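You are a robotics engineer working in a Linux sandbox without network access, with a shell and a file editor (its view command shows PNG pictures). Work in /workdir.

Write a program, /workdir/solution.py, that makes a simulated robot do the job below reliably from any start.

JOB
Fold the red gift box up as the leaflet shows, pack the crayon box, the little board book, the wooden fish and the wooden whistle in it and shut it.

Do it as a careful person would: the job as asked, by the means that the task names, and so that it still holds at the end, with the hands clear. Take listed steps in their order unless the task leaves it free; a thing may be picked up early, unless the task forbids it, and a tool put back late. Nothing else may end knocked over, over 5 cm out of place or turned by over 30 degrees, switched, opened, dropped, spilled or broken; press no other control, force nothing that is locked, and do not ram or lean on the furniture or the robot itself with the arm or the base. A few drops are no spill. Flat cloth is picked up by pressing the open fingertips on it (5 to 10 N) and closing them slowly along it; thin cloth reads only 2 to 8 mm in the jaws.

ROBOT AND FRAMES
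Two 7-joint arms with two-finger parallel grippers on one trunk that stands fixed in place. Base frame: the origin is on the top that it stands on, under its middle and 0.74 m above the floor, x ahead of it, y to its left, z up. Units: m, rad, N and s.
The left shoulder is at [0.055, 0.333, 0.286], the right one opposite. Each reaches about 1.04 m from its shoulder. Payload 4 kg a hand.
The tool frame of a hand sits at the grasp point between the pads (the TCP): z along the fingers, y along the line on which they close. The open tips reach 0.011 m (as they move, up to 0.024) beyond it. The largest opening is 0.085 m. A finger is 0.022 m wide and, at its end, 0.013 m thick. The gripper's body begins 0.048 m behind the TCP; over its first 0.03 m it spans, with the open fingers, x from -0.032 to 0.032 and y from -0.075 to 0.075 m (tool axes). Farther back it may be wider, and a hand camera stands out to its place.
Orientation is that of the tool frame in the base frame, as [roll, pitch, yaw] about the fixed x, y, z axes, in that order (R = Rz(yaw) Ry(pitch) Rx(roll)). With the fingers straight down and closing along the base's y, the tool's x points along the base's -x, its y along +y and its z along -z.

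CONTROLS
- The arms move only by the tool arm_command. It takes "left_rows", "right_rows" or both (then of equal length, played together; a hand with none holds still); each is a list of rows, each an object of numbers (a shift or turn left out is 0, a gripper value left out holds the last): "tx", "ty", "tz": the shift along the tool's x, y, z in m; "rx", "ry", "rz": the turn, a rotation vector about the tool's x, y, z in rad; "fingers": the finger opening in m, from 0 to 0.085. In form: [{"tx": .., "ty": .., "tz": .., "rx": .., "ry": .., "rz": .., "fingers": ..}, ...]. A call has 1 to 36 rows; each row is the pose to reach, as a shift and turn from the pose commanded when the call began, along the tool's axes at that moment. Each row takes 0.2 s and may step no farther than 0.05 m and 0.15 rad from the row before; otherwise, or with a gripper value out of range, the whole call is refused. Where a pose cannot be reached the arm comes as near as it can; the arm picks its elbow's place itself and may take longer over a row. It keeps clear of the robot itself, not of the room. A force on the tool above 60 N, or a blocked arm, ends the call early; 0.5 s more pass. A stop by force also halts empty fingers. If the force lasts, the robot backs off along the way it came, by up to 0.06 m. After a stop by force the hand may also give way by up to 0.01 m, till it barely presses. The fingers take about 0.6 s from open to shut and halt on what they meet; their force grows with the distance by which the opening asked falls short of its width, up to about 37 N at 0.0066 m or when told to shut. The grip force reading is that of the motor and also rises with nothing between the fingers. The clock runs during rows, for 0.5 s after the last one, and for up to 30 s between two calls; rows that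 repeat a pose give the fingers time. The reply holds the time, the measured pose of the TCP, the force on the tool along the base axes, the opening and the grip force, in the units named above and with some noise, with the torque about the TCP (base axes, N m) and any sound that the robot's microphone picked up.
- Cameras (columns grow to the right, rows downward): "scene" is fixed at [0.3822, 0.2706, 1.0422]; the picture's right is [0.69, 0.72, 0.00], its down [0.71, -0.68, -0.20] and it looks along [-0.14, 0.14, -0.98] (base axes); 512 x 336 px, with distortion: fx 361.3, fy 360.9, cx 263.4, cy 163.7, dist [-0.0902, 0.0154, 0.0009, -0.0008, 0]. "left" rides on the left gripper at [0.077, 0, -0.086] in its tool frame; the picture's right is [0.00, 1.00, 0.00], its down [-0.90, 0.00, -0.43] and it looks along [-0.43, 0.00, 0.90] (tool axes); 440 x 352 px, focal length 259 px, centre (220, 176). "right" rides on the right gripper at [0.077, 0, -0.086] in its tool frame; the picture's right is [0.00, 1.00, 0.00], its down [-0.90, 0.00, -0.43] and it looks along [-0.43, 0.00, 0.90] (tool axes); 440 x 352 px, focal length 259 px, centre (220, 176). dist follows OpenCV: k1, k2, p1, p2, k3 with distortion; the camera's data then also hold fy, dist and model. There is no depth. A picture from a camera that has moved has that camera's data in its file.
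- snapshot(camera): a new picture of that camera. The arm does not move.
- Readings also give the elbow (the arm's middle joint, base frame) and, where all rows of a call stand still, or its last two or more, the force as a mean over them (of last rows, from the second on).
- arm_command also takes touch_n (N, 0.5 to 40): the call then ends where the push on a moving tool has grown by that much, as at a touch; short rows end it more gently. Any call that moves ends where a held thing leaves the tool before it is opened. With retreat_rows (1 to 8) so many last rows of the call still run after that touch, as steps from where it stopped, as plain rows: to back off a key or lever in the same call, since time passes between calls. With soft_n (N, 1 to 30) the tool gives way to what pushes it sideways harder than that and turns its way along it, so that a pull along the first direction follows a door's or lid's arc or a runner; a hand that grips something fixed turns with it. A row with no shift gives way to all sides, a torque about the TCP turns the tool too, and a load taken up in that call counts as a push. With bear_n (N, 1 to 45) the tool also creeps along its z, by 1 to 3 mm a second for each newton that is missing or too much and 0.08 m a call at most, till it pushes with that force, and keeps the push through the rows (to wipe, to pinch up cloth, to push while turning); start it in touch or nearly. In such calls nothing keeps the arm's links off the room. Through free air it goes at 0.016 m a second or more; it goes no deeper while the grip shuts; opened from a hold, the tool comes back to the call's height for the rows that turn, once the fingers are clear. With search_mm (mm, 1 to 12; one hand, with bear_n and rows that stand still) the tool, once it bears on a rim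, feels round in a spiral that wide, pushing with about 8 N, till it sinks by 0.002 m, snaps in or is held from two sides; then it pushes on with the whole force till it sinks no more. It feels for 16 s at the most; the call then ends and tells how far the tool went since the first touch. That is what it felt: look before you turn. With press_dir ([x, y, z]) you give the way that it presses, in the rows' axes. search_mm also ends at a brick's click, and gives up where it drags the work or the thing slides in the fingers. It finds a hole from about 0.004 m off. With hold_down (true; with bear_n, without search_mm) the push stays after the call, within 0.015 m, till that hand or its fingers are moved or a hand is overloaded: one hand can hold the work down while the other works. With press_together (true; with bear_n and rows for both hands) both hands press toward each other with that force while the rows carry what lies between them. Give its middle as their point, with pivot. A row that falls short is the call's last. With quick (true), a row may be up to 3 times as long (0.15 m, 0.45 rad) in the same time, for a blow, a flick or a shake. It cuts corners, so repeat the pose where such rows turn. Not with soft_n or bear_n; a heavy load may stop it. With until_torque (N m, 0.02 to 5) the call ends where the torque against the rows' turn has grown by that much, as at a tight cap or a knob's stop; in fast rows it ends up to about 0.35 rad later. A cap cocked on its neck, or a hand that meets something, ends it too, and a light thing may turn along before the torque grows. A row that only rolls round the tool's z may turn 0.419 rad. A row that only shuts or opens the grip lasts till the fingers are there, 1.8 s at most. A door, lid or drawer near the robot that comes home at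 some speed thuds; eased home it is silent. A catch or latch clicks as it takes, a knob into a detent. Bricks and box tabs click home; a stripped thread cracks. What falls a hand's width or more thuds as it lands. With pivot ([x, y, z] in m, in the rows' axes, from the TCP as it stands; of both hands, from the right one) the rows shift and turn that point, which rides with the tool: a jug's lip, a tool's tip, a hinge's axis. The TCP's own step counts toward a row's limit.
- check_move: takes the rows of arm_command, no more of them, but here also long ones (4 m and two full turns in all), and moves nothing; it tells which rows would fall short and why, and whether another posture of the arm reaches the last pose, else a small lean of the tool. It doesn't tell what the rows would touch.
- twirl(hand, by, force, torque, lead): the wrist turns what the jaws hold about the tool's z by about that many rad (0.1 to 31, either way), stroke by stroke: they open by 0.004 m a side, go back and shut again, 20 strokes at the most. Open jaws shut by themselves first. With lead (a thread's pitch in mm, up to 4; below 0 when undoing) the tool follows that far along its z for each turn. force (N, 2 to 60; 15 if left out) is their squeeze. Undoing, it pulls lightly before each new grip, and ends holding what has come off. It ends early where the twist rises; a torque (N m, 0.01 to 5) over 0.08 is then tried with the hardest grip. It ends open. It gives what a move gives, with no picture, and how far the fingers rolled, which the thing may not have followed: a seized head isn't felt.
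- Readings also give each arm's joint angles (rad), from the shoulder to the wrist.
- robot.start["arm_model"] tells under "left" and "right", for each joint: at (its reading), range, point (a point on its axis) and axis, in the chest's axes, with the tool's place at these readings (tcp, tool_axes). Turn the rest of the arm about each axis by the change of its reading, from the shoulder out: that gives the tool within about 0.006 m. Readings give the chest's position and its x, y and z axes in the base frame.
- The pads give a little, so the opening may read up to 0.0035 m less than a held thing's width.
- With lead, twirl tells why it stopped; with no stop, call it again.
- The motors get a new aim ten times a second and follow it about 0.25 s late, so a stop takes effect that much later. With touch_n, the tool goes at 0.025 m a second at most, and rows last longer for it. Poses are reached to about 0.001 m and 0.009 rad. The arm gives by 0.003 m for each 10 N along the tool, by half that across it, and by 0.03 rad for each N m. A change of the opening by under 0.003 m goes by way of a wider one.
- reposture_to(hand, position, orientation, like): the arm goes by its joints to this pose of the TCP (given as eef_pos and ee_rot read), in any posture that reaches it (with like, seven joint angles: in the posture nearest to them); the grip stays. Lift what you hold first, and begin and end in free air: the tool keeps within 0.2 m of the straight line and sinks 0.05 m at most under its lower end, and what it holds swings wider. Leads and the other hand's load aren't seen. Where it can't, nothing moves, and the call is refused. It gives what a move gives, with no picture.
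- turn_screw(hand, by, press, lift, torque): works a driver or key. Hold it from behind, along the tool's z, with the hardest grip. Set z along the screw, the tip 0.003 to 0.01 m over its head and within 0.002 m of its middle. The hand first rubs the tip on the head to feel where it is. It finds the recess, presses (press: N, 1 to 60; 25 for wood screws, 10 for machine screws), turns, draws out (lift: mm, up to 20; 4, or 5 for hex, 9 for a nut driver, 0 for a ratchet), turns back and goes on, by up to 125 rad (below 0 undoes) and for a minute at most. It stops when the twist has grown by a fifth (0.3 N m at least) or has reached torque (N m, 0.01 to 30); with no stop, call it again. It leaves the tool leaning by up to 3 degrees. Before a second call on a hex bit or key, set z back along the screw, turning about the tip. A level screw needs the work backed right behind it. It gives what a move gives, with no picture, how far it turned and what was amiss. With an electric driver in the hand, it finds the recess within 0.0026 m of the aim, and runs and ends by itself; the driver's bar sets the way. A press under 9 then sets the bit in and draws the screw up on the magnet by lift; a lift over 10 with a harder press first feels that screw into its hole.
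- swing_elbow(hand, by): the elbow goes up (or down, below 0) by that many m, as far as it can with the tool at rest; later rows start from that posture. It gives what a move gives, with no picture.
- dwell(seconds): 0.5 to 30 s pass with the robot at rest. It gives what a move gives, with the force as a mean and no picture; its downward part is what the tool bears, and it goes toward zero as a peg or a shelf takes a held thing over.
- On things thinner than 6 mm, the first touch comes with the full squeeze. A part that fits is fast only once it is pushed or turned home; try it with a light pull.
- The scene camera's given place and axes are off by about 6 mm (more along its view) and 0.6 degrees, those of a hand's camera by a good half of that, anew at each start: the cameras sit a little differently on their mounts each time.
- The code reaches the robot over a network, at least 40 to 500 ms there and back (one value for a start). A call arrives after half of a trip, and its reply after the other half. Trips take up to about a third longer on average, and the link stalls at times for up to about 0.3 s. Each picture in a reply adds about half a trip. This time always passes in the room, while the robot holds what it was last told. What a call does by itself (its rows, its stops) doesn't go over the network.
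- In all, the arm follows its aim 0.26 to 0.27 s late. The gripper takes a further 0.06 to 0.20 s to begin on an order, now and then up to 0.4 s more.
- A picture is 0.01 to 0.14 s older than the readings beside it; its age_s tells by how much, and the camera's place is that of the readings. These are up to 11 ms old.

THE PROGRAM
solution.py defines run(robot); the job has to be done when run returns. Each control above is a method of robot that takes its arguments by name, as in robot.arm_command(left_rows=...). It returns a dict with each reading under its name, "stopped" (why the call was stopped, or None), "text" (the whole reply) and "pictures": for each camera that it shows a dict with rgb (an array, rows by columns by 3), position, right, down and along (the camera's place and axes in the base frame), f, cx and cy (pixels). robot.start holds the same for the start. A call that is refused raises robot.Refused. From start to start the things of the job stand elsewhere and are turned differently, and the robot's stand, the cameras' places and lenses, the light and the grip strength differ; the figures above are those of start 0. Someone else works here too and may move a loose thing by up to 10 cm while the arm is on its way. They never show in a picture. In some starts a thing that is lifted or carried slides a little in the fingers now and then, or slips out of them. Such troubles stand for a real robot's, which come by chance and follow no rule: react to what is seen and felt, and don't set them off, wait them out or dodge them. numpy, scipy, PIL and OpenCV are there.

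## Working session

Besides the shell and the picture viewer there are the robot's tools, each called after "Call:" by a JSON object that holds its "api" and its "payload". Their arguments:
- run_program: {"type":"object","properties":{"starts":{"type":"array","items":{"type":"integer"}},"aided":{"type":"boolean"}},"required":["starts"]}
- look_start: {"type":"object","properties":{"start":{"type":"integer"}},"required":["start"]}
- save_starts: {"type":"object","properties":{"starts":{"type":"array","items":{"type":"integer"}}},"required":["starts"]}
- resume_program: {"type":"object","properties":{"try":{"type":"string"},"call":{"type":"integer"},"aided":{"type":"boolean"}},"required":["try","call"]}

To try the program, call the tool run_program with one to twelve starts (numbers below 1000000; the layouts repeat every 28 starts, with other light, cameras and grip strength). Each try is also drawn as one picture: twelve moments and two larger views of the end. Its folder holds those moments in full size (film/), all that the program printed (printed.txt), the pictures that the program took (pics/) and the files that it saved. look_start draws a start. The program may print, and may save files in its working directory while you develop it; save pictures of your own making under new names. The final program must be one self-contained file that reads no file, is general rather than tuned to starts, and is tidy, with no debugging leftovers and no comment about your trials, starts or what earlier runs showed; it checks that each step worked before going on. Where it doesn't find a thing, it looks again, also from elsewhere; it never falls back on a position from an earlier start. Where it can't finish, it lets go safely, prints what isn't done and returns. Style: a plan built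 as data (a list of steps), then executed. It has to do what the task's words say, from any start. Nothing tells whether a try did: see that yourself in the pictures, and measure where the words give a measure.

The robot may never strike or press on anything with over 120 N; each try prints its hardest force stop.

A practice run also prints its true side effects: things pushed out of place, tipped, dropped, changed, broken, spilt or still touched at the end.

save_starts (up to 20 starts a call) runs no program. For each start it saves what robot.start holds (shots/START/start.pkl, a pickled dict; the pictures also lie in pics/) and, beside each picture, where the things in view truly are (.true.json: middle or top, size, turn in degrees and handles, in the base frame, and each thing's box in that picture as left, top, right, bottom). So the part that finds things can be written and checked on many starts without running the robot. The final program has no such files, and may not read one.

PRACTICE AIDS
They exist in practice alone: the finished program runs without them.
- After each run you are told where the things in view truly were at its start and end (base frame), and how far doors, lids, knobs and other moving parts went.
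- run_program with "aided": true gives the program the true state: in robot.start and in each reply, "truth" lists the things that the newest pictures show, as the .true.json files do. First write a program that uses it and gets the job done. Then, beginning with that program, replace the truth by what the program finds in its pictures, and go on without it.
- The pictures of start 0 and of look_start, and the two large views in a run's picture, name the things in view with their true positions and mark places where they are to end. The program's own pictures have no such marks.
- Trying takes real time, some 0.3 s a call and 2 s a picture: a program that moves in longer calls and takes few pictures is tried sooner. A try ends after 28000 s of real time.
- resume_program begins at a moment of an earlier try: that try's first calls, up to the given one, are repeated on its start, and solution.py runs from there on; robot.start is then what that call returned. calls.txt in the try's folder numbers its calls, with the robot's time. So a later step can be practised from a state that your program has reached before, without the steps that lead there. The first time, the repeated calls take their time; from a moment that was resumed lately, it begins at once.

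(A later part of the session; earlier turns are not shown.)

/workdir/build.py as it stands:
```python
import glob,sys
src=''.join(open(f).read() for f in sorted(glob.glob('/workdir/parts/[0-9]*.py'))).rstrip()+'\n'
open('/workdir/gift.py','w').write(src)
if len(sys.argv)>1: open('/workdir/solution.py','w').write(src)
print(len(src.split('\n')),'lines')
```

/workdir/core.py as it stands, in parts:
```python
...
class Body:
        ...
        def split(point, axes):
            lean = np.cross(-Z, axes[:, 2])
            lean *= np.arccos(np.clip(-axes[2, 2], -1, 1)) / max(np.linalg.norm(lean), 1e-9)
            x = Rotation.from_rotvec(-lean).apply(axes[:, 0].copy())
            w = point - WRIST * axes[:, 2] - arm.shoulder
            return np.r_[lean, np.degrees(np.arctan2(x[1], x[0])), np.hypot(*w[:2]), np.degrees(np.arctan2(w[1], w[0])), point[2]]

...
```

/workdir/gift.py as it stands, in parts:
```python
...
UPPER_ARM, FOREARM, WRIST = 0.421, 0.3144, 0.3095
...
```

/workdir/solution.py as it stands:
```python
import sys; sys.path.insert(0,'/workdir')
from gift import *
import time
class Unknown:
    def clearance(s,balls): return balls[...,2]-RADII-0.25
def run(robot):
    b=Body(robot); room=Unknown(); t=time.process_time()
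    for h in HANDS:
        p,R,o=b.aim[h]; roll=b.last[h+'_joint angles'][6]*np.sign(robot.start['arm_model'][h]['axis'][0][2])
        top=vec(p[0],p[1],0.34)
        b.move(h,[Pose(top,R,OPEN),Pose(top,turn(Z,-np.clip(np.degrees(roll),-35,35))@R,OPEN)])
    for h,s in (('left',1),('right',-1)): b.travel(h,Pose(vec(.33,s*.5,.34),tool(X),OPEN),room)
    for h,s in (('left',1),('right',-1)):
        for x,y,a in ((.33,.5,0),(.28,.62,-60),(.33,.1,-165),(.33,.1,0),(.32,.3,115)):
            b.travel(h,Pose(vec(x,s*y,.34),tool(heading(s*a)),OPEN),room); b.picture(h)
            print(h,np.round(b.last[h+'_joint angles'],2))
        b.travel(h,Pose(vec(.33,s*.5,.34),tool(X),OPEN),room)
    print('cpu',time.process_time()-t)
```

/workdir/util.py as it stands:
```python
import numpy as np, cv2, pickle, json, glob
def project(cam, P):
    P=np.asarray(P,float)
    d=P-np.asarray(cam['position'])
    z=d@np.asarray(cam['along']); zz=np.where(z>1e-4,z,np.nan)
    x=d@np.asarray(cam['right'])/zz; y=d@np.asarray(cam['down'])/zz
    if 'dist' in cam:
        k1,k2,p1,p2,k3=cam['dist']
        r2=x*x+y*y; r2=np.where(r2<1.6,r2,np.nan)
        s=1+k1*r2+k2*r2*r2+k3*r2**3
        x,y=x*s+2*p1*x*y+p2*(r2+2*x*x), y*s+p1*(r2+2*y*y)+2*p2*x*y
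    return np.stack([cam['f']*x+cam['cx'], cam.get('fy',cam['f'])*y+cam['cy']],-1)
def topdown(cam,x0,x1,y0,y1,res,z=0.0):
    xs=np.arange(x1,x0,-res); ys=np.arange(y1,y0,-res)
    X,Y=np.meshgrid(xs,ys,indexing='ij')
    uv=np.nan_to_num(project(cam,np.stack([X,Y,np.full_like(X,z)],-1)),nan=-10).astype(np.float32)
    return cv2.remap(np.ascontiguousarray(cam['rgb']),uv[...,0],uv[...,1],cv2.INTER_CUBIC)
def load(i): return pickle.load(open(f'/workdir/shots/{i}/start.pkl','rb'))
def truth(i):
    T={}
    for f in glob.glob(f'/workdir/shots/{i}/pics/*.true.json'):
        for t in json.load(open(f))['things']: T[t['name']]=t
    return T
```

Call:
{"api": "run_program", "payload": {"starts": [0,6,26,24,5,14,20,27]}}

```text
start 0: the program ran to its end; ended at 79 s after 27 calls; force stops 0; side effects: none; picture: runs/044_start0/film.png
truly, at the start (base frame, m): red gift box middle [0.251, 0.256, 0.002], turned 70.0 degrees; crayon box middle [0.234, 0.566, 0.009], turned -124.0 degrees; red gift box inside top [0.247, 0.257, 0.003], turned 70.0 degrees; little board book middle [0.336, 0.578, 0.009], turned 30.0 degrees; wooden fish middle [0.36, 0.793, 0.009], turned 17.0 degrees; wooden whistle middle [0.139, 0.643, 0.009], turned -100.0 degrees; red gift box left front ear middle [0.292, 0.113, 0.002], turned to -0.0 degrees (shut 90.0, open 0.0); red gift box front wall middle [0.334, 0.227, 0.002], turned to 0.0 degrees (shut 90.0, open 0.0); red gift box left outer wall middle [0.208, 0.135, 0.002], turned to -0.0 degrees (shut 90.0, open 0.0); red gift box left wall top middle [0.197, 0.105, 0.002], turned to 0.0 degrees (shut 90.0, open 0.0); red gift box right front ear middle [0.373, 0.341, 0.002], turned to -0.0 degrees (shut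 90.0, open 0.0); red gift box left inner wall middle [0.186, 0.074, 0.002], turned to 0.0 degrees (shut 90.0, open 0.0); red gift box right outer wall middle [0.294, 0.377, 0.002], turned to -0.0 degrees (shut 90.0, open 0.0); red gift box left back ear middle [0.128, 0.171, 0.002], turned to 0.0 degrees (shut 90.0, open 0.0); red gift box right inner wall middle [0.315, 0.438, 0.002], turned to 0.0 degrees (shut 90.0, open 0.0); red gift box back wall middle [0.167, 0.286, 0.002], turned to -0.0 degrees (shut 90.0, open 0.0)
truly, at the end (base frame, m): red gift box middle [0.251, 0.256, 0.002], turned 70.0 degrees; crayon box middle [0.234, 0.566, 0.009], turned -124.0 degrees; red gift box inside top [0.247, 0.257, 0.003], turned 70.0 degrees; little board book middle [0.336, 0.578, 0.009], turned 30.0 degrees; wooden fish middle [0.36, 0.793, 0.009], turned 17.0 degrees; wooden whistle middle [0.139, 0.643, 0.009], turned -100.0 degrees; spindle middle [0.176, -0.432, 0.094], turned 90.0 degrees; pillar middle [0.175, -0.495, 0.083], turned 90.0 degrees; small candle middle [0.235, -0.505, 0.036], turned 90.0 degrees; small candle middle [0.235, -0.455, 0.036], turned 90.0 degrees; small candle middle [0.235, -0.405, 0.036], turned 90.0 degrees; pillar middle [0.175, -0.365, 0.083], turned 90.0 degrees; cross bar middle [0.32, -0.475, 0.005], turned 87.0 degrees; red gift box right inner wall middle [0.315, 0.438, 0.002], turned to 0.0 degrees (shut 90.0, open 0.0); red gift box right wall top middle [0.305, 0.408, 0.002], turned to 0.0 degrees (shut 90.0, open 0.0); small candle middle [0.235, -0.355, 0.036], turned 90.0 degrees
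truly, parts that move: red gift box left front ear turns from 90 (shut) to 0 (open) degrees: -0 at the start, -0 to -0 on the way, -0 at the end; red gift box front wall turns from 90 (shut) to 0 (open) degrees: 0 at the start, 0 to 0 on the way, 0 at the end; red gift box left outer wall turns from 90 (shut) to 0 (open) degrees: -0 at the start, -0 to -0 on the way, -0 at the end; red gift box left wall top turns from 90 (shut) to 0 (open) degrees: 0 at the start, 0 to 0 on the way, 0 at the end; red gift box right front ear turns from 90 (shut) to 0 (open) degrees: -0 at the start, -0 to -0 on the way, -0 at the end; red gift box left inner wall turns from 90 (shut) to 0 (open) degrees: 0 at the start, 0 to 0 on the way, 0 at the end; red gift box right outer wall turns from 90 (shut) to 0 (open) degrees: -0 at the start, -0 to -0 on the way, -0 at the end; red gift box left back ear turns from 90 (shut) to 0 (open) degrees: 0 at the start, 0 to 0 on the way, 0 at the end
left [-0.82  0.04 -0.27  1.72  0.01  1.39  0.55]
left [-1.14  0.14 -0.25  1.6   0.03  1.4   1.93]
left [-0.11  0.21 -1.    1.61  0.18  1.41  1.98]
left [ 0.24  0.14 -0.54  1.62  0.08  1.4  -0.79]
left [-0.1  -0.11 -0.19  1.86 -0.02  1.4  -2.08]
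right [ 0.27  0.    0.85  1.75 -0.    1.39  0.58]
right [-0.11  0.17  0.98  1.64 -0.14  1.41  2.15]
right [ 0.87  0.1   0.18  1.64 -0.02  1.4   2.2 ]
right [ 0.97  0.1   0.3   1.65 -0.03  1.39 -0.67]
right [ 0.73 -0.15  0.53  1.88  0.08  1.4  -2.22]
cpu 1.6330491159999998

start 6: the program crashed; ended at 7 s after 3 calls; force stops 0; side effects: none; picture: runs/044_start6/film.png
truly, at the start (base frame, m): red gift box middle [0.205, -0.218, 0.002], turned 78.0 degrees; crayon box middle [0.389, -0.652, 0.009], turned -117.0 degrees; red gift box inside top [0.201, -0.217, 0.003], turned 78.0 degrees; little board book middle [0.393, -0.259, 0.009], turned -123.0 degrees; wooden fish middle [0.509, -0.441, 0.009], turned -134.0 degrees; wooden whistle middle [0.378, -0.405, 0.009], turned -130.0 degrees; gift box leaflet middle [0.422, -0.011, 0.133], turned -51.0 degrees; red gift box right front ear middle [0.314, -0.117, 0.002], turned to -0.0 degrees (shut 90.0, open 0.0); red gift box right inner wall middle [0.243, -0.029, 0.002], turned to 0.0 degrees (shut 90.0, open 0.0); red gift box right outer wall middle [0.23, -0.093, 0.002], turned to -0.0 degrees (shut 90.0, open 0.0); red gift box left front ear middle [0.266, -0.354, 0.002], turned to -0.0 degrees (shut 90.0, open 0.0); red gift box front wall middle [0.291, -0.236, 0.002], turned to 0.0 degrees (shut 90.0, open 0.0); red gift box left inner wall middle [0.166, -0.407, 0.002], turned to 0.0 degrees (shut 90.0, open 0.0)
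truly, at the end (base frame, m): red gift box middle [0.205, -0.218, 0.002], turned 78.0 degrees; crayon box middle [0.389, -0.652, 0.009], turned -117.0 degrees; red gift box inside top [0.201, -0.217, 0.003], turned 78.0 degrees; little board book middle [0.393, -0.259, 0.009], turned -123.0 degrees; wooden fish middle [0.509, -0.441, 0.009], turned -134.0 degrees; wooden whistle middle [0.378, -0.405, 0.009], turned -130.0 degrees; gift box leaflet middle [0.422, -0.011, 0.133], turned -51.0 degrees; red gift box right front ear middle [0.314, -0.117, 0.002], turned to -0.0 degrees (shut 90.0, open 0.0); red gift box right inner wall middle [0.243, -0.029, 0.002], turned to 0.0 degrees (shut 90.0, open 0.0); red gift box right outer wall middle [0.23, -0.093, 0.002], turned to -0.0 degrees (shut 90.0, open 0.0)
truly, parts that move: red gift box right front ear turns from 90 (shut) to 0 (open) degrees: -0 at the start, -0 to -0 on the way, -0 at the end; red gift box right inner wall turns from 90 (shut) to 0 (open) degrees: 0 at the start, 0 to 0 on the way, 0 at the end; red gift box right outer wall turns from 90 (shut) to 0 (open) degrees: -0 at the start, -0 to -0 on the way, -0 at the end; red gift box left front ear turns from 90 (shut) to 0 (open) degrees: -0 at the start, -0 to -0 on the way, -0 at the end; red gift box front wall turns from 90 (shut) to 0 (open) degrees: 0 at the start, 0 to 0 on the way, 0 at the end; red gift box left inner wall turns from 90 (shut) to 0 (open) degrees: 0 at the start, 0 to 0 on the way, 0 at the end
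Traceback (most recent call last):
  File "solution.py", line 12, in run
    for h,s in (('left',1),('right',-1)): b.travel(h,Pose(vec(.33,s*.5,.34),tool(X),OPEN),room)
                                          ~~~~~~~~^^^^^^^^^^^^^^^^^^^^^^^^^^^^^^^^^^^^^^^^^^^^^
  File "/workdir/gift.py", line 363, in travel
    self.move(hand, thinned(way), carrying=carrying)
    ~~~~~~~~~^^^^^^^^^^^^^^^^^^^^^^^^^^^^^^^^^^^^^^^
  File "/workdir/gift.py", line 298, in move
    raise Failed(f"the {hand} hand was stopped: {stopped}")
gift.Failed: the left hand was stopped: stopped in row 7 (left hand): the arm was blocked (forearm on something outside); the commanded pose is now the measured one

start 26: the program ran to its end; ended at 71 s after 25 calls; force stops 0; side effects: none; picture: runs/044_start26/film.png
truly, at the start (base frame, m): red gift box middle [0.162, 0.135, 0.002], turned 28.0 degrees; crayon box middle [0.026, -0.121, 0.009], turned 143.0 degrees; red gift box inside top [0.16, 0.139, 0.003], turned 28.0 degrees; little board book middle [0.229, -0.079, 0.009], turned 5.0 degrees; wooden fish middle [0.287, -0.307, 0.009], turned -19.0 degrees; wooden whistle middle [0.323, -0.016, 0.009], turned -135.0 degrees; gift box leaflet middle [0.492, 0.083, 0.133], turned -90.0 degrees; red gift box right inner wall middle [0.333, 0.225, 0.002], turned to 0.0 degrees (shut 90.0, open 0.0); red gift box right wall top middle [0.304, 0.21, 0.002], turned to 0.0 degrees (shut 90.0, open 0.0); red gift box right front ear middle [0.309, 0.114, 0.002], turned to -0.0 degrees (shut 90.0, open 0.0); red gift box right outer wall middle [0.275, 0.195, 0.002], turned to -0.0 degrees (shut 90.0, open 0.0); red gift box right back ear middle [0.228, 0.269, 0.002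], turned to 0.0 degrees (shut 90.0, open 0.0); red gift box front wall middle [0.203, 0.057, 0.002], turned to 0.0 degrees (shut 90.0, open 0.0); red gift box right lid wing middle [0.176, 0.342, 0.002], turned to 0.0 degrees (shut 90.0, open 0.0); red gift box back wall middle [0.12, 0.214, 0.002], turned to -0.0 degrees (shut 90.0, open 0.0); red gift box lid middle [0.08, 0.291, 0.002], turned to -0.0 degrees (shut 90.0, open 0.0)
truly, at the end (base frame, m): red gift box middle [0.162, 0.135, 0.002], turned 28.0 degrees; crayon box middle [0.026, -0.121, 0.009], turned 143.0 degrees; red gift box inside top [0.16, 0.139, 0.003], turned 28.0 degrees; little board book middle [0.229, -0.079, 0.009], turned 5.0 degrees; wooden fish middle [0.287, -0.307, 0.009], turned -19.0 degrees; wooden whistle middle [0.323, -0.016, 0.009], turned -135.0 degrees; red gift box right lid wing middle [0.176, 0.342, 0.002], turned to 0.0 degrees (shut 90.0, open 0.0); red gift box right back ear middle [0.228, 0.269, 0.002], turned to 0.0 degrees (shut 90.0, open 0.0); red gift box right inner wall middle [0.333, 0.225, 0.002], turned to 0.0 degrees (shut 90.0, open 0.0); pillar middle [0.175, 0.815, 0.083], turned -90.0 degrees; red gift box right wall top middle [0.304, 0.21, 0.002], turned to 0.0 degrees (shut 90.0, open 0.0)
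truly, parts that move: red gift box right inner wall turns from 90 (shut) to 0 (open) degrees: 0 at the start, 0 to 0 on the way, 0 at the end; red gift box right wall top turns from 90 (shut) to 0 (open) degrees: 0 at the start, 0 to 0 on the way, 0 at the end; red gift box right front ear turns from 90 (shut) to 0 (open) degrees: -0 at the start, -0 to -0 on the way, -0 at the end; red gift box right outer wall turns from 90 (shut) to 0 (open) degrees: -0 at the start, -0 to -0 on the way, -0 at the end; red gift box right back ear turns from 90 (shut) to 0 (open) degrees: 0 at the start, 0 to 0 on the way, 0 at the end; red gift box front wall turns from 90 (shut) to 0 (open) degrees: 0 at the start, 0 to 0 on the way, 0 at the end; red gift box right lid wing turns from 90 (shut) to 0 (open) degrees: 0 at the start, 0 to 0 on the way, 0 at the end; red gift box back wall turns from 90 (shut) to 0 (open) degrees: -0 at the start, -0 to -0 on the way, -0 at the end
left [-0.53  0.02  0.04  1.73 -0.    1.39  0.57]
left [-0.78  0.13  0.16  1.61 -0.02  1.41  1.99]
left [ 0.17  0.14 -0.62  1.62  0.09  1.4   2.08]
left [ 0.42  0.12 -0.33  1.63  0.04  1.4  -0.75]
left [ 0.08 -0.12 -0.02  1.86 -0.01  1.4  -2.11]
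right [-0.8   0.04 -0.24  1.72  0.01  1.39  0.56]
right [-1.03  0.14 -0.12  1.61  0.01  1.4   1.95]
right [-0.09  0.21 -0.96  1.61  0.17  1.41  1.99]
right [ 0.25  0.14 -0.52  1.62  0.07  1.4  -0.79]
right [-0.1  -0.11 -0.18  1.85 -0.02  1.4  -2.09]
cpu 1.5903320710000002

start 24: the program ran to its end; ended at 72 s after 24 calls; force stops 0; side effects: none; picture: runs/044_start24/film.png
truly, at the start (base frame, m): red gift box middle [0.237, -0.106, 0.002], turned 101.0 degrees; crayon box middle [0.267, 0.136, 0.009], turned -35.0 degrees; red gift box inside top [0.234, -0.107, 0.003], turned 101.0 degrees; little board book middle [0.087, 0.101, 0.009], turned -121.0 degrees; wooden fish middle [0.274, 0.302, 0.009], turned 110.0 degrees; wooden whistle middle [-0.005, 0.179, 0.009], turned -171.0 degrees; red gift box front wall middle [0.324, -0.089, 0.002], turned to 0.0 degrees (shut 90.0, open 0.0); red gift box left front ear middle [0.347, -0.207, 0.002], turned to -0.0 degrees (shut 90.0, open 0.0); red gift box right front ear middle [0.299, 0.03, 0.002], turned to -0.0 degrees (shut 90.0, open 0.0); red gift box left outer wall middle [0.263, -0.231, 0.002], turned to -0.0 degrees (shut 90.0, open 0.0); red gift box left wall top middle [0.269, -0.264, 0.002], turned to 0.0 degrees (shut 90.0, open 0.0); red gift box right outer wall middle [0.212, 0.02, 0.002], turned to -0.0 degrees (shut 90.0, open 0.0); red gift box left inner wall middle [0.276, -0.295, 0.002], turned to 0.0 degrees (shut 90.0, open 0.0); red gift box right wall top middle [0.206, 0.052, 0.002], turned to -0.0 degrees (shut 90.0, open 0.0); red gift box back wall middle [0.151, -0.123, 0.002], turned to -0.0 degrees (shut 90.0, open 0.0); red gift box right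 inner wall middle [0.199, 0.083, 0.002], turned to 0.0 degrees (shut 90.0, open 0.0)
truly, at the end (base frame, m): red gift box middle [0.237, -0.106, 0.002], turned 101.0 degrees; crayon box middle [0.267, 0.136, 0.009], turned -35.0 degrees; red gift box inside top [0.234, -0.107, 0.003], turned 101.0 degrees; little board book middle [0.087, 0.101, 0.009], turned -121.0 degrees; wooden fish middle [0.274, 0.302, 0.009], turned 110.0 degrees; wooden whistle middle [-0.005, 0.179, 0.009], turned -171.0 degrees; red gift box left inner wall middle [0.276, -0.295, 0.002], turned to 0.0 degrees (shut 90.0, open 0.0); red gift box left wall top middle [0.269, -0.264, 0.002], turned to 0.0 degrees (shut 90.0, open 0.0); red gift box left outer wall middle [0.263, -0.231, 0.002], turned to -0.0 degrees (shut 90.0, open 0.0); red gift box left front ear middle [0.347, -0.207, 0.002], turned to -0.0 degrees (shut 90.0, open 0.0)
truly, parts that move: red gift box front wall turns from 90 (shut) to 0 (open) degrees: 0 at the start, 0 to 0 on the way, 0 at the end; red gift box left front ear turns from 90 (shut) to 0 (open) degrees: -0 at the start, -0 to -0 on the way, -0 at the end; red gift box right front ear turns from 90 (shut) to 0 (open) degrees: -0 at the start, -0 to -0 on the way, -0 at the end; red gift box left outer wall turns from 90 (shut) to 0 (open) degrees: -0 at the start, -0 to -0 on the way, -0 at the end; red gift box left wall top turns from 90 (shut) to 0 (open) degrees: 0 at the start, 0 to 0 on the way, 0 at the end; red gift box right outer wall turns from 90 (shut) to 0 (open) degrees: -0 at the start, -0 to -0 on the way, -0 at the end; red gift box left inner wall turns from 90 (shut) to 0 (open) degrees: 0 at the start, 0 to 0 on the way,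 0 at the end; red gift box right wall top turns from 90 (shut) to 0 (open) degrees: -0 at the start, -0 to -0 on the way, -0 at the end
left [0.17 0.   0.75 1.75 0.   1.38 0.58]
left [-0.17  0.16  0.9   1.63 -0.13  1.41  2.14]
left [ 0.79  0.11  0.1   1.64 -0.    1.4   2.19]
left [ 0.9   0.1   0.23  1.65 -0.03  1.39 -0.67]
left [ 0.68 -0.15  0.48  1.87  0.07  1.4  -2.22]
right [-0.32  0.01  0.24  1.74  0.    1.39  0.56]
right [-0.61  0.13  0.38  1.62 -0.05  1.4   2.04]
right [ 0.32  0.13 -0.45  1.63  0.06  1.4   2.11]
right [ 0.52  0.11 -0.2   1.64  0.02  1.39 -0.72]
right [ 0.18 -0.12  0.06  1.86  0.01  1.4  -2.14]
cpu 1.6053292559999999

start 5: the program ran to its end; ended at 72 s after 25 calls; force stops 0; side effects: none; picture: runs/044_start5/film.png
truly, at the start (base frame, m): red gift box middle [0.292, 0.297, 0.002], turned -45.0 degrees; crayon box middle [0.399, 0.678, 0.009], turned 111.0 degrees; red gift box inside top [0.294, 0.3, 0.003], turned -45.0 degrees; little board book middle [0.162, 0.756, 0.009], turned -134.0 degrees; wooden fish middle [0.285, 0.665, 0.009], turned 116.0 degrees; wooden whistle middle [0.386, 0.795, 0.009], turned 112.0 degrees; red gift box right front ear middle [0.316, 0.15, 0.002], turned to -0.0 degrees (shut 90.0, open 0.0); red gift box right inner wall middle [0.429, 0.161, 0.002], turned to 0.0 degrees (shut 90.0, open 0.0); red gift box right wall top middle [0.406, 0.184, 0.002], turned to 0.0 degrees (shut 90.0, open 0.0); red gift box right outer wall middle [0.383, 0.207, 0.002], turned to -0.0 degrees (shut 90.0, open 0.0); red gift box right back ear middle [0.439, 0.274, 0.002], turned to 0.0 degrees (shut 90.0, open 0.0); red gift box front wall middle [0.23, 0.234, 0.002], turned to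 0.0 degrees (shut 90.0, open 0.0); red gift box back wall middle [0.354, 0.36, 0.002], turned to -0.0 degrees (shut 90.0, open 0.0); red gift box right lid wing middle [0.493, 0.346, 0.002], turned to 0.0 degrees (shut 90.0, open 0.0); red gift box left lid wing middle [0.338, 0.499, 0.002], turned to 0.0 degrees (shut 90.0, open 0.0)
truly, at the end (base frame, m): red gift box middle [0.292, 0.297, 0.002], turned -45.0 degrees; crayon box middle [0.399, 0.678, 0.009], turned 111.0 degrees; red gift box inside top [0.294, 0.3, 0.003], turned -45.0 degrees; little board book middle [0.162, 0.756, 0.009], turned -134.0 degrees; wooden fish middle [0.285, 0.665, 0.009], turned 116.0 degrees; wooden whistle middle [0.386, 0.795, 0.009], turned 112.0 degrees; pillar middle [0.225, -0.445, 0.083], turned 90.0 degrees; spindle middle [0.226, -0.382, 0.094], turned 90.0 degrees; small candle middle [0.285, -0.455, 0.036], turned 90.0 degrees; small candle middle [0.285, -0.405, 0.036], turned 90.0 degrees; pillar middle [0.225, -0.315, 0.083], turned 90.0 degrees; small candle middle [0.285, -0.355, 0.036], turned 90.0 degrees; red gift box left lid wing middle [0.338, 0.499, 0.002], turned to 0.0 degrees (shut 90.0, open 0.0); cross bar middle [0.37, -0.425, 0.005], turned 87.0 degrees; red gift box left back ear middle [0.267, 0.444, 0.002], turned to 0.0 degrees (shut 90.0, open 0.0); red gift box lid middle [0.415, 0.422, 0.002], turned to -0.0 degrees (shut 90.0, open 0.0)
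truly, parts that move: red gift box right front ear turns from 90 (shut) to 0 (open) degrees: -0 at the start, -0 to -0 on the way, -0 at the end; red gift box right inner wall turns from 90 (shut) to 0 (open) degrees: 0 at the start, 0 to 0 on the way, 0 at the end; red gift box right wall top turns from 90 (shut) to 0 (open) degrees: 0 at the start, 0 to 0 on the way, 0 at the end; red gift box right outer wall turns from 90 (shut) to 0 (open) degrees: -0 at the start, -0 to -0 on the way, -0 at the end; red gift box right back ear turns from 90 (shut) to 0 (open) degrees: 0 at the start, 0 to 0 on the way, 0 at the end; red gift box front wall turns from 90 (shut) to 0 (open) degrees: 0 at the start, 0 to 0 on the way, 0 at the end; red gift box back wall turns from 90 (shut) to 0 (open) degrees: -0 at the start, -0 to -0 on the way, -0 at the end; red gift box right lid wing turns from 90 (shut) to 0 (open) degrees: 0 at the start, 0 to 0 on the way, 0 at the end
left [-0.76  0.03 -0.2   1.72  0.    1.39  0.56]
left [-1.09  0.14 -0.19  1.61  0.02  1.4   1.94]
left [-0.04  0.19 -0.9   1.62  0.16  1.41  2.01]
left [ 0.28  0.13 -0.49  1.62  0.07  1.4  -0.78]
left [-0.07 -0.12 -0.15  1.86 -0.02  1.39 -2.08]
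right [ 0.28  0.01  0.87  1.75 -0.    1.39  0.58]
right [-0.13  0.17  0.96  1.63 -0.14  1.41  2.15]
right [ 0.85  0.1   0.16  1.65 -0.01  1.4   2.2 ]
right [ 0.95  0.1   0.28  1.65 -0.03  1.4  -0.67]
right [ 0.74 -0.15  0.54  1.87  0.08  1.4  -2.22]
cpu 1.7338321890000001

start 14: the program ran to its end; ended at 73 s after 25 calls; force stops 0; side effects: none; picture: runs/044_start14/film.png
truly, at the start (base frame, m): red gift box middle [0.156, -0.137, 0.002], turned -117.0 degrees; crayon box middle [0.015, 0.178, 0.009], turned -2.0 degrees; red gift box inside top [0.159, -0.139, 0.003], turned -117.0 degrees; little board book middle [0.301, 0.404, 0.009], turned -129.0 degrees; wooden fish middle [0.144, 0.236, 0.009], turned 68.0 degrees; wooden whistle middle [0.163, 0.343, 0.009], turned -71.0 degrees; red gift box left inner wall middle [0.245, 0.034, 0.002], turned to 0.0 degrees (shut 90.0, open 0.0); red gift box left back ear middle [0.289, -0.07, 0.002], turned to 0.0 degrees (shut 90.0, open 0.0); red gift box left wall top middle [0.23, 0.005, 0.002], turned to 0.0 degrees (shut 90.0, open 0.0); red gift box left lid wing middle [0.363, -0.122, 0.002], turned to 0.0 degrees (shut 90.0, open 0.0); red gift box left outer wall middle [0.215, -0.024, 0.002], turned to -0.0 degrees (shut 90.0, open 0.0); red gift box left front ear middle [0.134, 0.01, 0.002], turned to -0.0 degrees (shut 90.0, open 0.0); red gift box back wall middle [0.234, -0.178, 0.002], turned to -0.0 degrees (shut 90.0, open 0.0); red gift box lid middle [0.311, -0.218, 0.002], turned to -0.0 degrees (shut 90.0, open 0.0); red gift box tuck flap middle [0.385, -0.257, 0.002], turned to -0.0 degrees (shut 90.0, open 0.0); red gift box front wall middle [0.077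, -0.097, 0.002], turned to 0.0 degrees (shut 90.0, open 0.0)
truly, at the end (base frame, m): red gift box middle [0.156, -0.137, 0.002], turned -117.0 degrees; crayon box middle [0.015, 0.178, 0.009], turned -2.0 degrees; red gift box inside top [0.159, -0.139, 0.003], turned -117.0 degrees; little board book middle [0.301, 0.404, 0.009], turned -129.0 degrees; wooden fish middle [0.144, 0.236, 0.009], turned 68.0 degrees; wooden whistle middle [0.163, 0.343, 0.009], turned -71.0 degrees; red gift box right lid wing middle [0.262, -0.315, 0.002], turned to 0.0 degrees (shut 90.0, open 0.0); small candle middle [0.185, -0.705, 0.036], turned 90.0 degrees; pillar middle [0.125, -0.715, 0.083], turned 90.0 degrees; red gift box tuck flap middle [0.385, -0.257, 0.002], turned to -0.0 degrees (shut 90.0, open 0.0); small candle middle [0.185, -0.755, 0.036], turned 90.0 degrees; spindle middle [0.127, -0.782, 0.094], turned 90.0 degrees; red gift box right back ear middle [0.177, -0.285, 0.002], turned to 0.0 degrees (shut 90.0, open 0.0); red gift box lid middle [0.311, -0.218, 0.002], turned to -0.0 degrees (shut 90.0, open 0.0)
truly, parts that move: red gift box left inner wall turns from 90 (shut) to 0 (open) degrees: 0 at the start, 0 to 0 on the way, 0 at the end; red gift box left back ear turns from 90 (shut) to 0 (open) degrees: 0 at the start, 0 to 0 on the way, 0 at the end; red gift box left wall top turns from 90 (shut) to 0 (open) degrees: 0 at the start, 0 to 0 on the way, 0 at the end; red gift box left lid wing turns from 90 (shut) to 0 (open) degrees: 0 at the start, 0 to 0 on the way, 0 at the end; red gift box left outer wall turns from 90 (shut) to 0 (open) degrees: -0 at the start, -0 to -0 on the way, -0 at the end; red gift box left front ear turns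 from 90 (shut) to 0 (open) degrees: -0 at the start, -0 to -0 on the way, -0 at the end; red gift box back wall turns from 90 (shut) to 0 (open) degrees: -0 at the start, -0 to -0 on the way, -0 at the end; red gift box lid turns from 90 (shut) to 0 (open) degrees: -0 at the start, -0 to -0 on the way, -0 at the end
left [-0.18  0.01  0.4   1.74 -0.    1.39  0.57]
left [-0.48  0.13  0.52  1.62 -0.06  1.4   2.05]
left [ 0.42  0.12 -0.33  1.63  0.05  1.4   2.13]
left [ 0.59  0.11 -0.12  1.64  0.01  1.39 -0.72]
left [ 0.34 -0.12  0.22  1.86  0.02  1.4  -2.14]
right [ 0.21  0.01  0.8   1.74 -0.01  1.39  0.59]
right [-0.14  0.16  0.93  1.63 -0.13  1.41  2.14]
right [ 0.82  0.1   0.13  1.64 -0.01  1.4   2.19]
right [ 0.92  0.11  0.26  1.65 -0.04  1.4  -0.66]
right [ 0.7  -0.15  0.49  1.87  0.08  1.4  -2.23]
cpu 1.652178284

start 20: the program ran to its end; ended at 72 s after 24 calls; force stops 0; side effects: none; picture: runs/044_start20/film.png
truly, at the start (base frame, m): red gift box middle [0.182, -0.143, 0.002], turned -167.0 degrees; crayon box middle [0.319, 0.114, 0.009], turned 110.0 degrees; red gift box inside top [0.183, -0.147, 0.003], turned -167.0 degrees; little board book middle [0.051, 0.225, 0.009], turned 11.0 degrees; wooden fish middle [0.182, 0.105, 0.009], turned -130.0 degrees; wooden whistle middle [0.21, 0.273, 0.009], turned 35.0 degrees; red gift box left inner wall middle [0.37, -0.099, 0.002], turned to -0.0 degrees (shut 90.0, open 0.0); red gift box left wall top middle [0.339, -0.107, 0.002], turned to -0.0 degrees (shut 90.0, open 0.0); red gift box left outer wall middle [0.307, -0.114, 0.002], turned to -0.0 degrees (shut 90.0, open 0.0); red gift box left back ear middle [0.32, -0.201, 0.002], turned to 0.0 degrees (shut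 90.0, open 0.0); red gift box left front ear middle [0.28, -0.031, 0.002], turned to -0.0 degrees (shut 90.0, open 0.0); red gift box left lid wing middle [0.329, -0.29, 0.002], turned to 0.0 degrees (shut 90.0, open 0.0); red gift box back wall middle [0.203, -0.23, 0.002], turned to -0.0 degrees (shut 90.0, open 0.0); red gift box front wall middle [0.162, -0.058, 0.002], turned to 0.0 degrees (shut 90.0, open 0.0); red gift box lid middle [0.222, -0.314, 0.002], turned to -0.0 degrees (shut 90.0, open 0.0)
truly, at the end (base frame, m): red gift box middle [0.182, -0.143, 0.002], turned -167.0 degrees; crayon box middle [0.319, 0.114, 0.009], turned 110.0 degrees; red gift box inside top [0.183, -0.147, 0.003], turned -167.0 degrees; little board book middle [0.051, 0.225, 0.009], turned 11.0 degrees; wooden fish middle [0.182, 0.105, 0.009], turned -130.0 degrees; wooden whistle middle [0.21, 0.273, 0.009], turned 35.0 degrees; red gift box tuck flap middle [0.242, -0.395, 0.002], turned to -0.0 degrees (shut 90.0, open 0.0); red gift box left lid wing middle [0.329, -0.29, 0.002], turned to 0.0 degrees (shut 90.0, open 0.0); red gift box lid middle [0.222, -0.314, 0.002], turned to -0.0 degrees (shut 90.0, open 0.0); red gift box right lid wing middle [0.117, -0.34, 0.002], turned to 0.0 degrees (shut 90.0, open 0.0); red gift box back wall middle [0.203, -0.23, 0.002], turned to -0.0 degrees (shut 90.0, open 0.0)
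truly, parts that move: red gift box left inner wall turns from 90 (shut) to 0 (open) degrees: -0 at the start, -0 to -0 on the way, -0 at the end; red gift box left wall top turns from 90 (shut) to 0 (open) degrees: -0 at the start, -0 to -0 on the way, -0 at the end; red gift box left outer wall turns from 90 (shut) to 0 (open) degrees: -0 at the start, -0 to -0 on the way, -0 at the end; red gift box left back ear turns from 90 (shut) to 0 (open) degrees: 0 at the start, 0 to 0 on the way, 0 at the end; red gift box left front ear turns from 90 (shut) to 0 (open) degrees: -0 at the start, -0 to -0 on the way, -0 at the end; red gift box left lid wing turns from 90 (shut) to 0 (open) degrees: 0 at the start, 0 to 0 on the way, 0 at the end; red gift box back wall turns from 90 (shut) to 0 (open) degrees: -0 at the start, -0 to -0 on the way, -0 at the end; red gift box front wall turns from 90 (shut) to 0 (open) degrees: 0 at the start, 0 to 0 on the way, 0 at the end
left [-1.    0.04 -0.45  1.72  0.02  1.39  0.55]
left [-1.3   0.16 -0.44  1.6   0.06  1.4   1.9 ]
left [-0.17  0.26 -1.11  1.61  0.23  1.43  1.91]
left [ 0.18  0.14 -0.59  1.63  0.08  1.39 -0.78]
left [-0.16 -0.11 -0.23  1.85 -0.03  1.39 -2.08]
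right [-0.35  0.02  0.22  1.73 -0.01  1.39  0.57]
right [-0.62  0.12  0.35  1.63 -0.04  1.4   2.03]
right [ 0.3   0.14 -0.46  1.61  0.06  1.41  2.11]
right [ 0.51  0.11 -0.22  1.64  0.03  1.39 -0.74]
right [ 0.17 -0.12  0.05  1.86  0.    1.4  -2.12]
cpu 1.63413218

start 27: the program ran to its end; ended at 72 s after 25 calls; force stops 0; side effects: none; picture: runs/044_start27/film.png
truly, at the start (base frame, m): red gift box middle [0.174, -0.157, 0.002], turned 9.0 degrees; crayon box middle [0.247, 0.225, 0.009], turned -171.0 degrees; red gift box inside top [0.173, -0.153, 0.003], turned 9.0 degrees; little board book middle [0.317, 0.124, 0.009], turned 162.0 degrees; wooden fish middle [0.238, 0.319, 0.009], turned 33.0 degrees; wooden whistle middle [0.041, 0.178, 0.009], turned -131.0 degrees; red gift box right back ear middle [0.28, -0.052, 0.002], turned to 0.0 degrees (shut 90.0, open 0.0); red gift box right inner wall middle [0.364, -0.127, 0.002], turned to -0.0 degrees (shut 90.0, open 0.0); red gift box right wall top middle [0.333, -0.132, 0.002], turned to -0.0 degrees (shut 90.0, open 0.0); red gift box right outer wall middle [0.3, -0.137, 0.002], turned to -0.0 degrees (shut 90.0, open 0.0); red gift box right lid wing middle [0.254, 0.034, 0.002], turned to 0.0 degrees (shut 90.0, open 0.0); red gift box right front ear middle [0.307, -0.225, 0.002], turned to -0.0 degrees (shut 90.0, open 0.0); red gift box back wall middle [0.16, -0.07, 0.002], turned to -0.0 degrees (shut 90.0, open 0.0); red gift box lid middle [0.146, 0.016, 0.002], turned to -0.0 degrees (shut 90.0, open 0.0); red gift box tuck flap middle [0.133, 0.098, 0.002], turned to -0.0 degrees (shut 90.0, open 0.0); red gift box front wall middle [0.187, -0.244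, 0.002], turned to 0.0 degrees (shut 90.0, open 0.0)
truly, at the end (base frame, m): red gift box middle [0.174, -0.157, 0.002], turned 9.0 degrees; crayon box middle [0.247, 0.225, 0.009], turned -171.0 degrees; red gift box inside top [0.173, -0.153, 0.003], turned 9.0 degrees; little board book middle [0.317, 0.124, 0.009], turned 162.0 degrees; wooden fish middle [0.238, 0.319, 0.009], turned 33.0 degrees; wooden whistle middle [0.041, 0.178, 0.009], turned -131.0 degrees; red gift box right front ear middle [0.307, -0.225, 0.002], turned to -0.0 degrees (shut 90.0, open 0.0); red gift box front wall middle [0.187, -0.244, 0.002], turned to 0.0 degrees (shut 90.0, open 0.0)
truly, parts that move: red gift box right back ear turns from 90 (shut) to 0 (open) degrees: 0 at the start, 0 to 0 on the way, 0 at the end; red gift box right inner wall turns from 90 (shut) to 0 (open) degrees: -0 at the start, -0 to -0 on the way, -0 at the end; red gift box right wall top turns from 90 (shut) to 0 (open) degrees: -0 at the start, -0 to -0 on the way, -0 at the end; red gift box right outer wall turns from 90 (shut) to 0 (open) degrees: -0 at the start, -0 to -0 on the way, -0 at the end; red gift box right lid wing turns from 90 (shut) to 0 (open) degrees: 0 at the start, 0 to 0 on the way, 0 at the end; red gift box right front ear turns from 90 (shut) to 0 (open) degrees: -0 at the start, -0 to -0 on the way, -0 at the end; red gift box back wall turns from 90 (shut) to 0 (open) degrees: -0 at the start, -0 to -0 on the way, -0 at the end; red gift box lid turns from 90 (shut) to 0 (open) degrees: -0 at the start, -0 to -0 on the way, -0 at the end
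left [-1.08  0.05 -0.54  1.71  0.02  1.4   0.54]
left [-1.38  0.17 -0.55  1.6   0.09  1.4   1.87]
left [-0.23  0.27 -1.19  1.61  0.26  1.44  1.9 ]
left [ 0.16  0.15 -0.63  1.62  0.09  1.4  -0.8 ]
left [-0.18 -0.11 -0.26  1.85 -0.03  1.4  -2.08]
right [ 0.12  0.01  0.7   1.74 -0.01  1.39  0.58]
right [-0.22  0.16  0.84  1.63 -0.12  1.4   2.13]
right [ 0.66  0.11 -0.04  1.63  0.    1.4   2.17]
right [ 0.87  0.1   0.19  1.64 -0.01  1.4  -0.68]
right [ 0.63 -0.14  0.45  1.88  0.06  1.4  -2.21]
cpu 1.518497238
```

View /workdir/runs/044_start6/film.png

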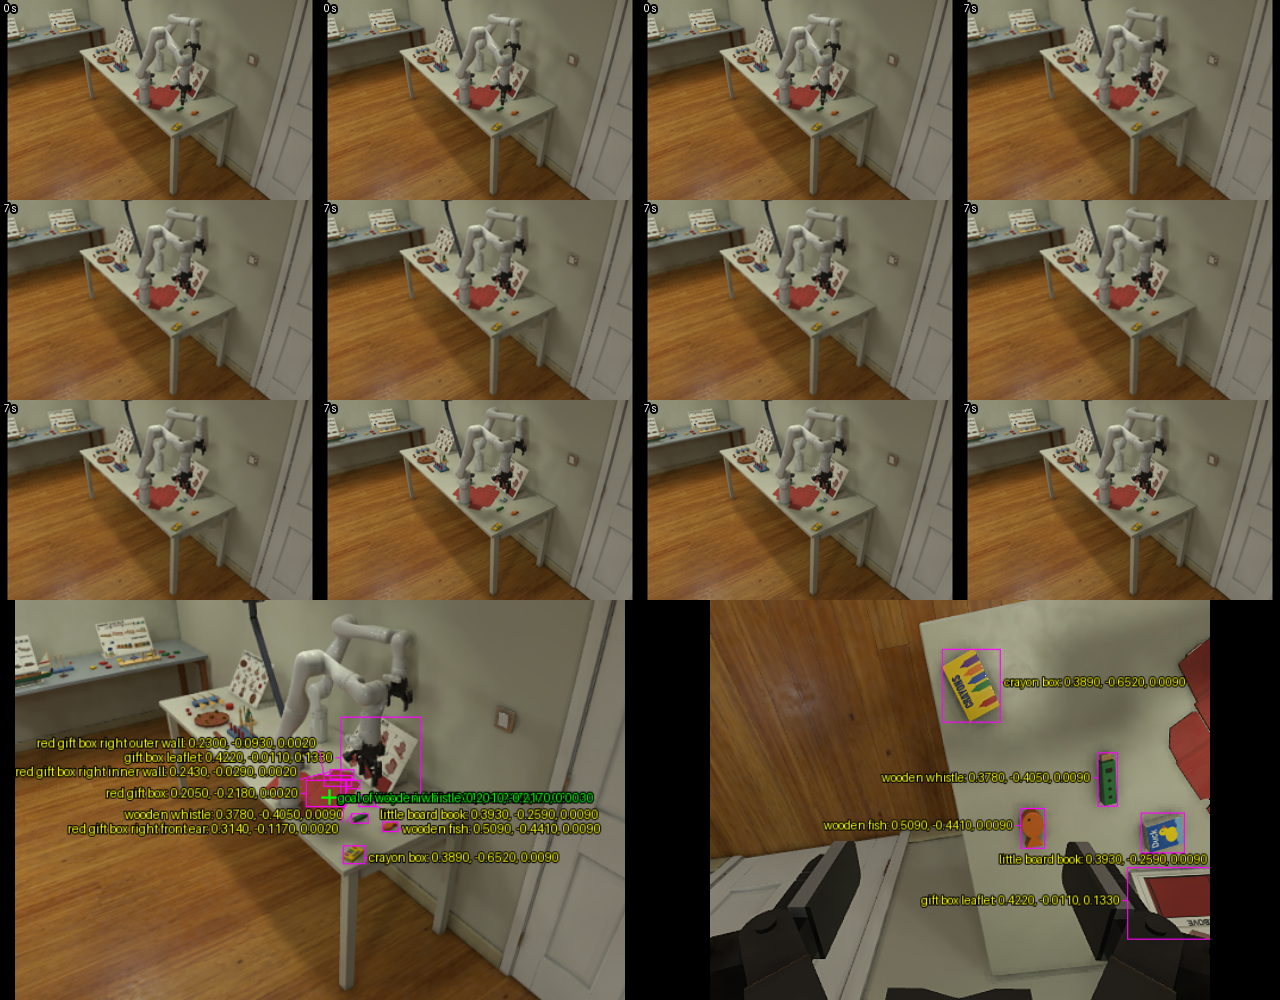

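```bash
cd /workdir
ls runs/044_start6/pics runs/044_start0/pics | tr '\n' ' '; python -c "
from util import *
s=load(6)
for c,p in s['pictures'].items(): print(c,p['position'],p['along'],p['right'])
"
```

```text
runs/044_start0/pics: 000_left.json 000_left.png 000_right.json 000_right.png 000_scene.json 000_scene.png 007_left.json 007_left.png 010_left.json 010_left.png 015_left.json 015_left.png 018_left.json 018_left.png 021_left.json 021_left.png 025_right.json 025_right.png 027_right.json 027_right.png 031_right.json 031_right.png 034_right.json 034_right.png 037_right.json 037_right.png  runs/044_start6/pics: 000_left.json 000_left.png 000_right.json 000_right.png 000_scene.json 000_scene.png scene [ 0.5754 -2.1617  1.2149] [-0.1609  0.8397 -0.5186] [0.9821 0.1882 0.    ]
right [ 0.3524 -0.6376  0.3308] [ 0.4305  0.0021 -0.9025] [-0.0016  1.      0.0016]
left [ 0.3759 -0.079   0.4289] [ 0.4307  0.0022 -0.9025] [-0.002   1.      0.0015]
```

```bash
cd /workdir && cat >> util.py <<'EOF'
def pics(run,cams=('left','right')):
    from PIL import Image
    out=[]
    for f in sorted(glob.glob(f'/workdir/runs/{run}/pics/*.json')):
        if '.true' in f or f.split('_')[-1][:-5] not in cams: continue
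        j=json.load(open(f)); j={k:(np.array(v) if isinstance(v,list) else v) for k,v in j.items()}
        j['rgb']=np.array(Image.open(f[:-5]+'.png').convert('RGB')); j['hand']=f.split('_')[-1][:-5]; j['file']=f; out.append(j)
    return out
def sheet(ims,cols,name='v/a.png',scale=1.0):
    ims=[cv2.resize(np.ascontiguousarray(i if i.ndim==3 else np.dstack([i]*3)),None,fx=scale,fy=scale,interpolation=cv2.INTER_AREA if scale<1 else cv2.INTER_CUBIC) for i in ims]
    h=max(i.shape[0] for i in ims); w=max(i.shape[1] for i in ims); rows=(len(ims)+cols-1)//cols
    m=np.zeros((rows*h,cols*w,3),np.uint8)
    for k,i in enumerate(ims): m[k//cols*h:k//cols*h+i.shape[0],k%cols*w:k%cols*w+i.shape[1]]=i
    cv2.imwrite('/workdir/'+name,m[...,::-1])
EOF
python -c "
from util import *
P=pics('044_start26'); print({k:v for k,v in P[3].items() if k!='rgb'})
sheet([p['rgb'] for p in P],4,scale=0.8)
"
```

```text
{'position': array([0.3204, 0.5542, 0.4283]), 'right': array([-0.8618, -0.5073,  0.0017]), 'down': array([-0.4571,  0.7779,  0.4312]), 'along': array([-0.2202,  0.3708, -0.9022]), 'f': 259.1, 'cx': 220.0, 'cy': 176.0, 'age_s': 0.046, 'hand': 'left', 'file': '/workdir/runs/044_start26/pics/009_left.json'}
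```

View /workdir/v/a.png

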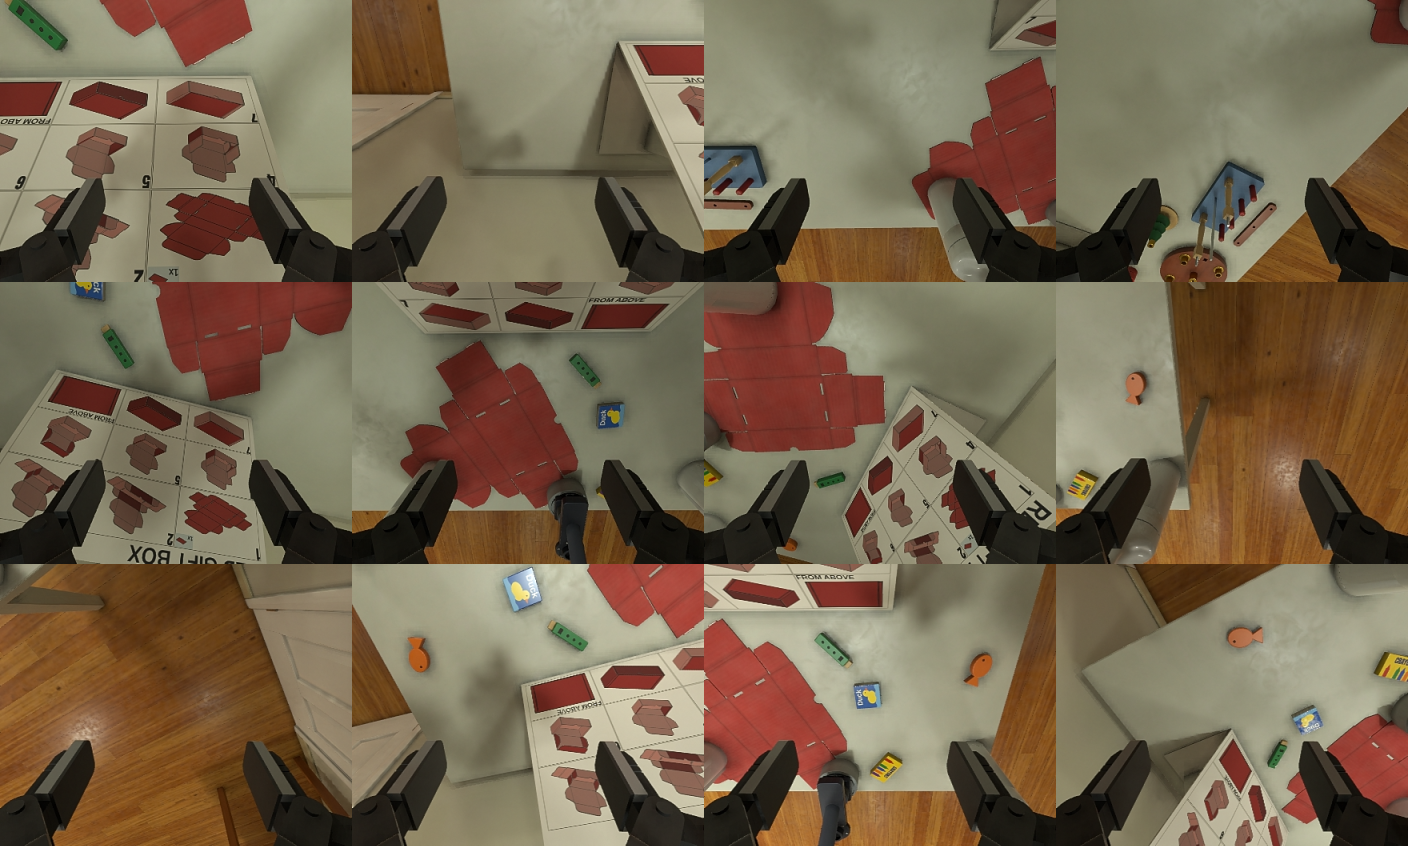

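```bash
cd /workdir && cat > t1.py <<'EOF'
from util import *
import warnings; warnings.simplefilter('ignore')
ims=[]
for st in (26,24,0,14):
    P=pics(f'044_start{st}'); S=[]
    for p in P:
        q=dict(p); rgb=p['rgb'].copy(); rgb[200:,:125]=0; rgb[200:,300:]=0; rgb[325:]=0; q['rgb']=rgb
        t=topdown(q,-0.4,0.9,-1.0,1.1,0.004).astype(float); t[t.sum(-1)<12]=np.nan; S.append(t)
    m=np.nan_to_num(np.nanmedian(S,0)); ims.append(m.astype(np.uint8))
    lg=np.log(m+1); a=(lg[...,0]-lg[...,1]); b=(lg[...,1]-lg[...,2])
    ims.append(np.clip(np.dstack([128+a*900,128+0*a,128-(b-0.12)*700]),0,255).astype(np.uint8))
sheet(ims,2)
EOF
python t1.py
```

```text
(no output)
```

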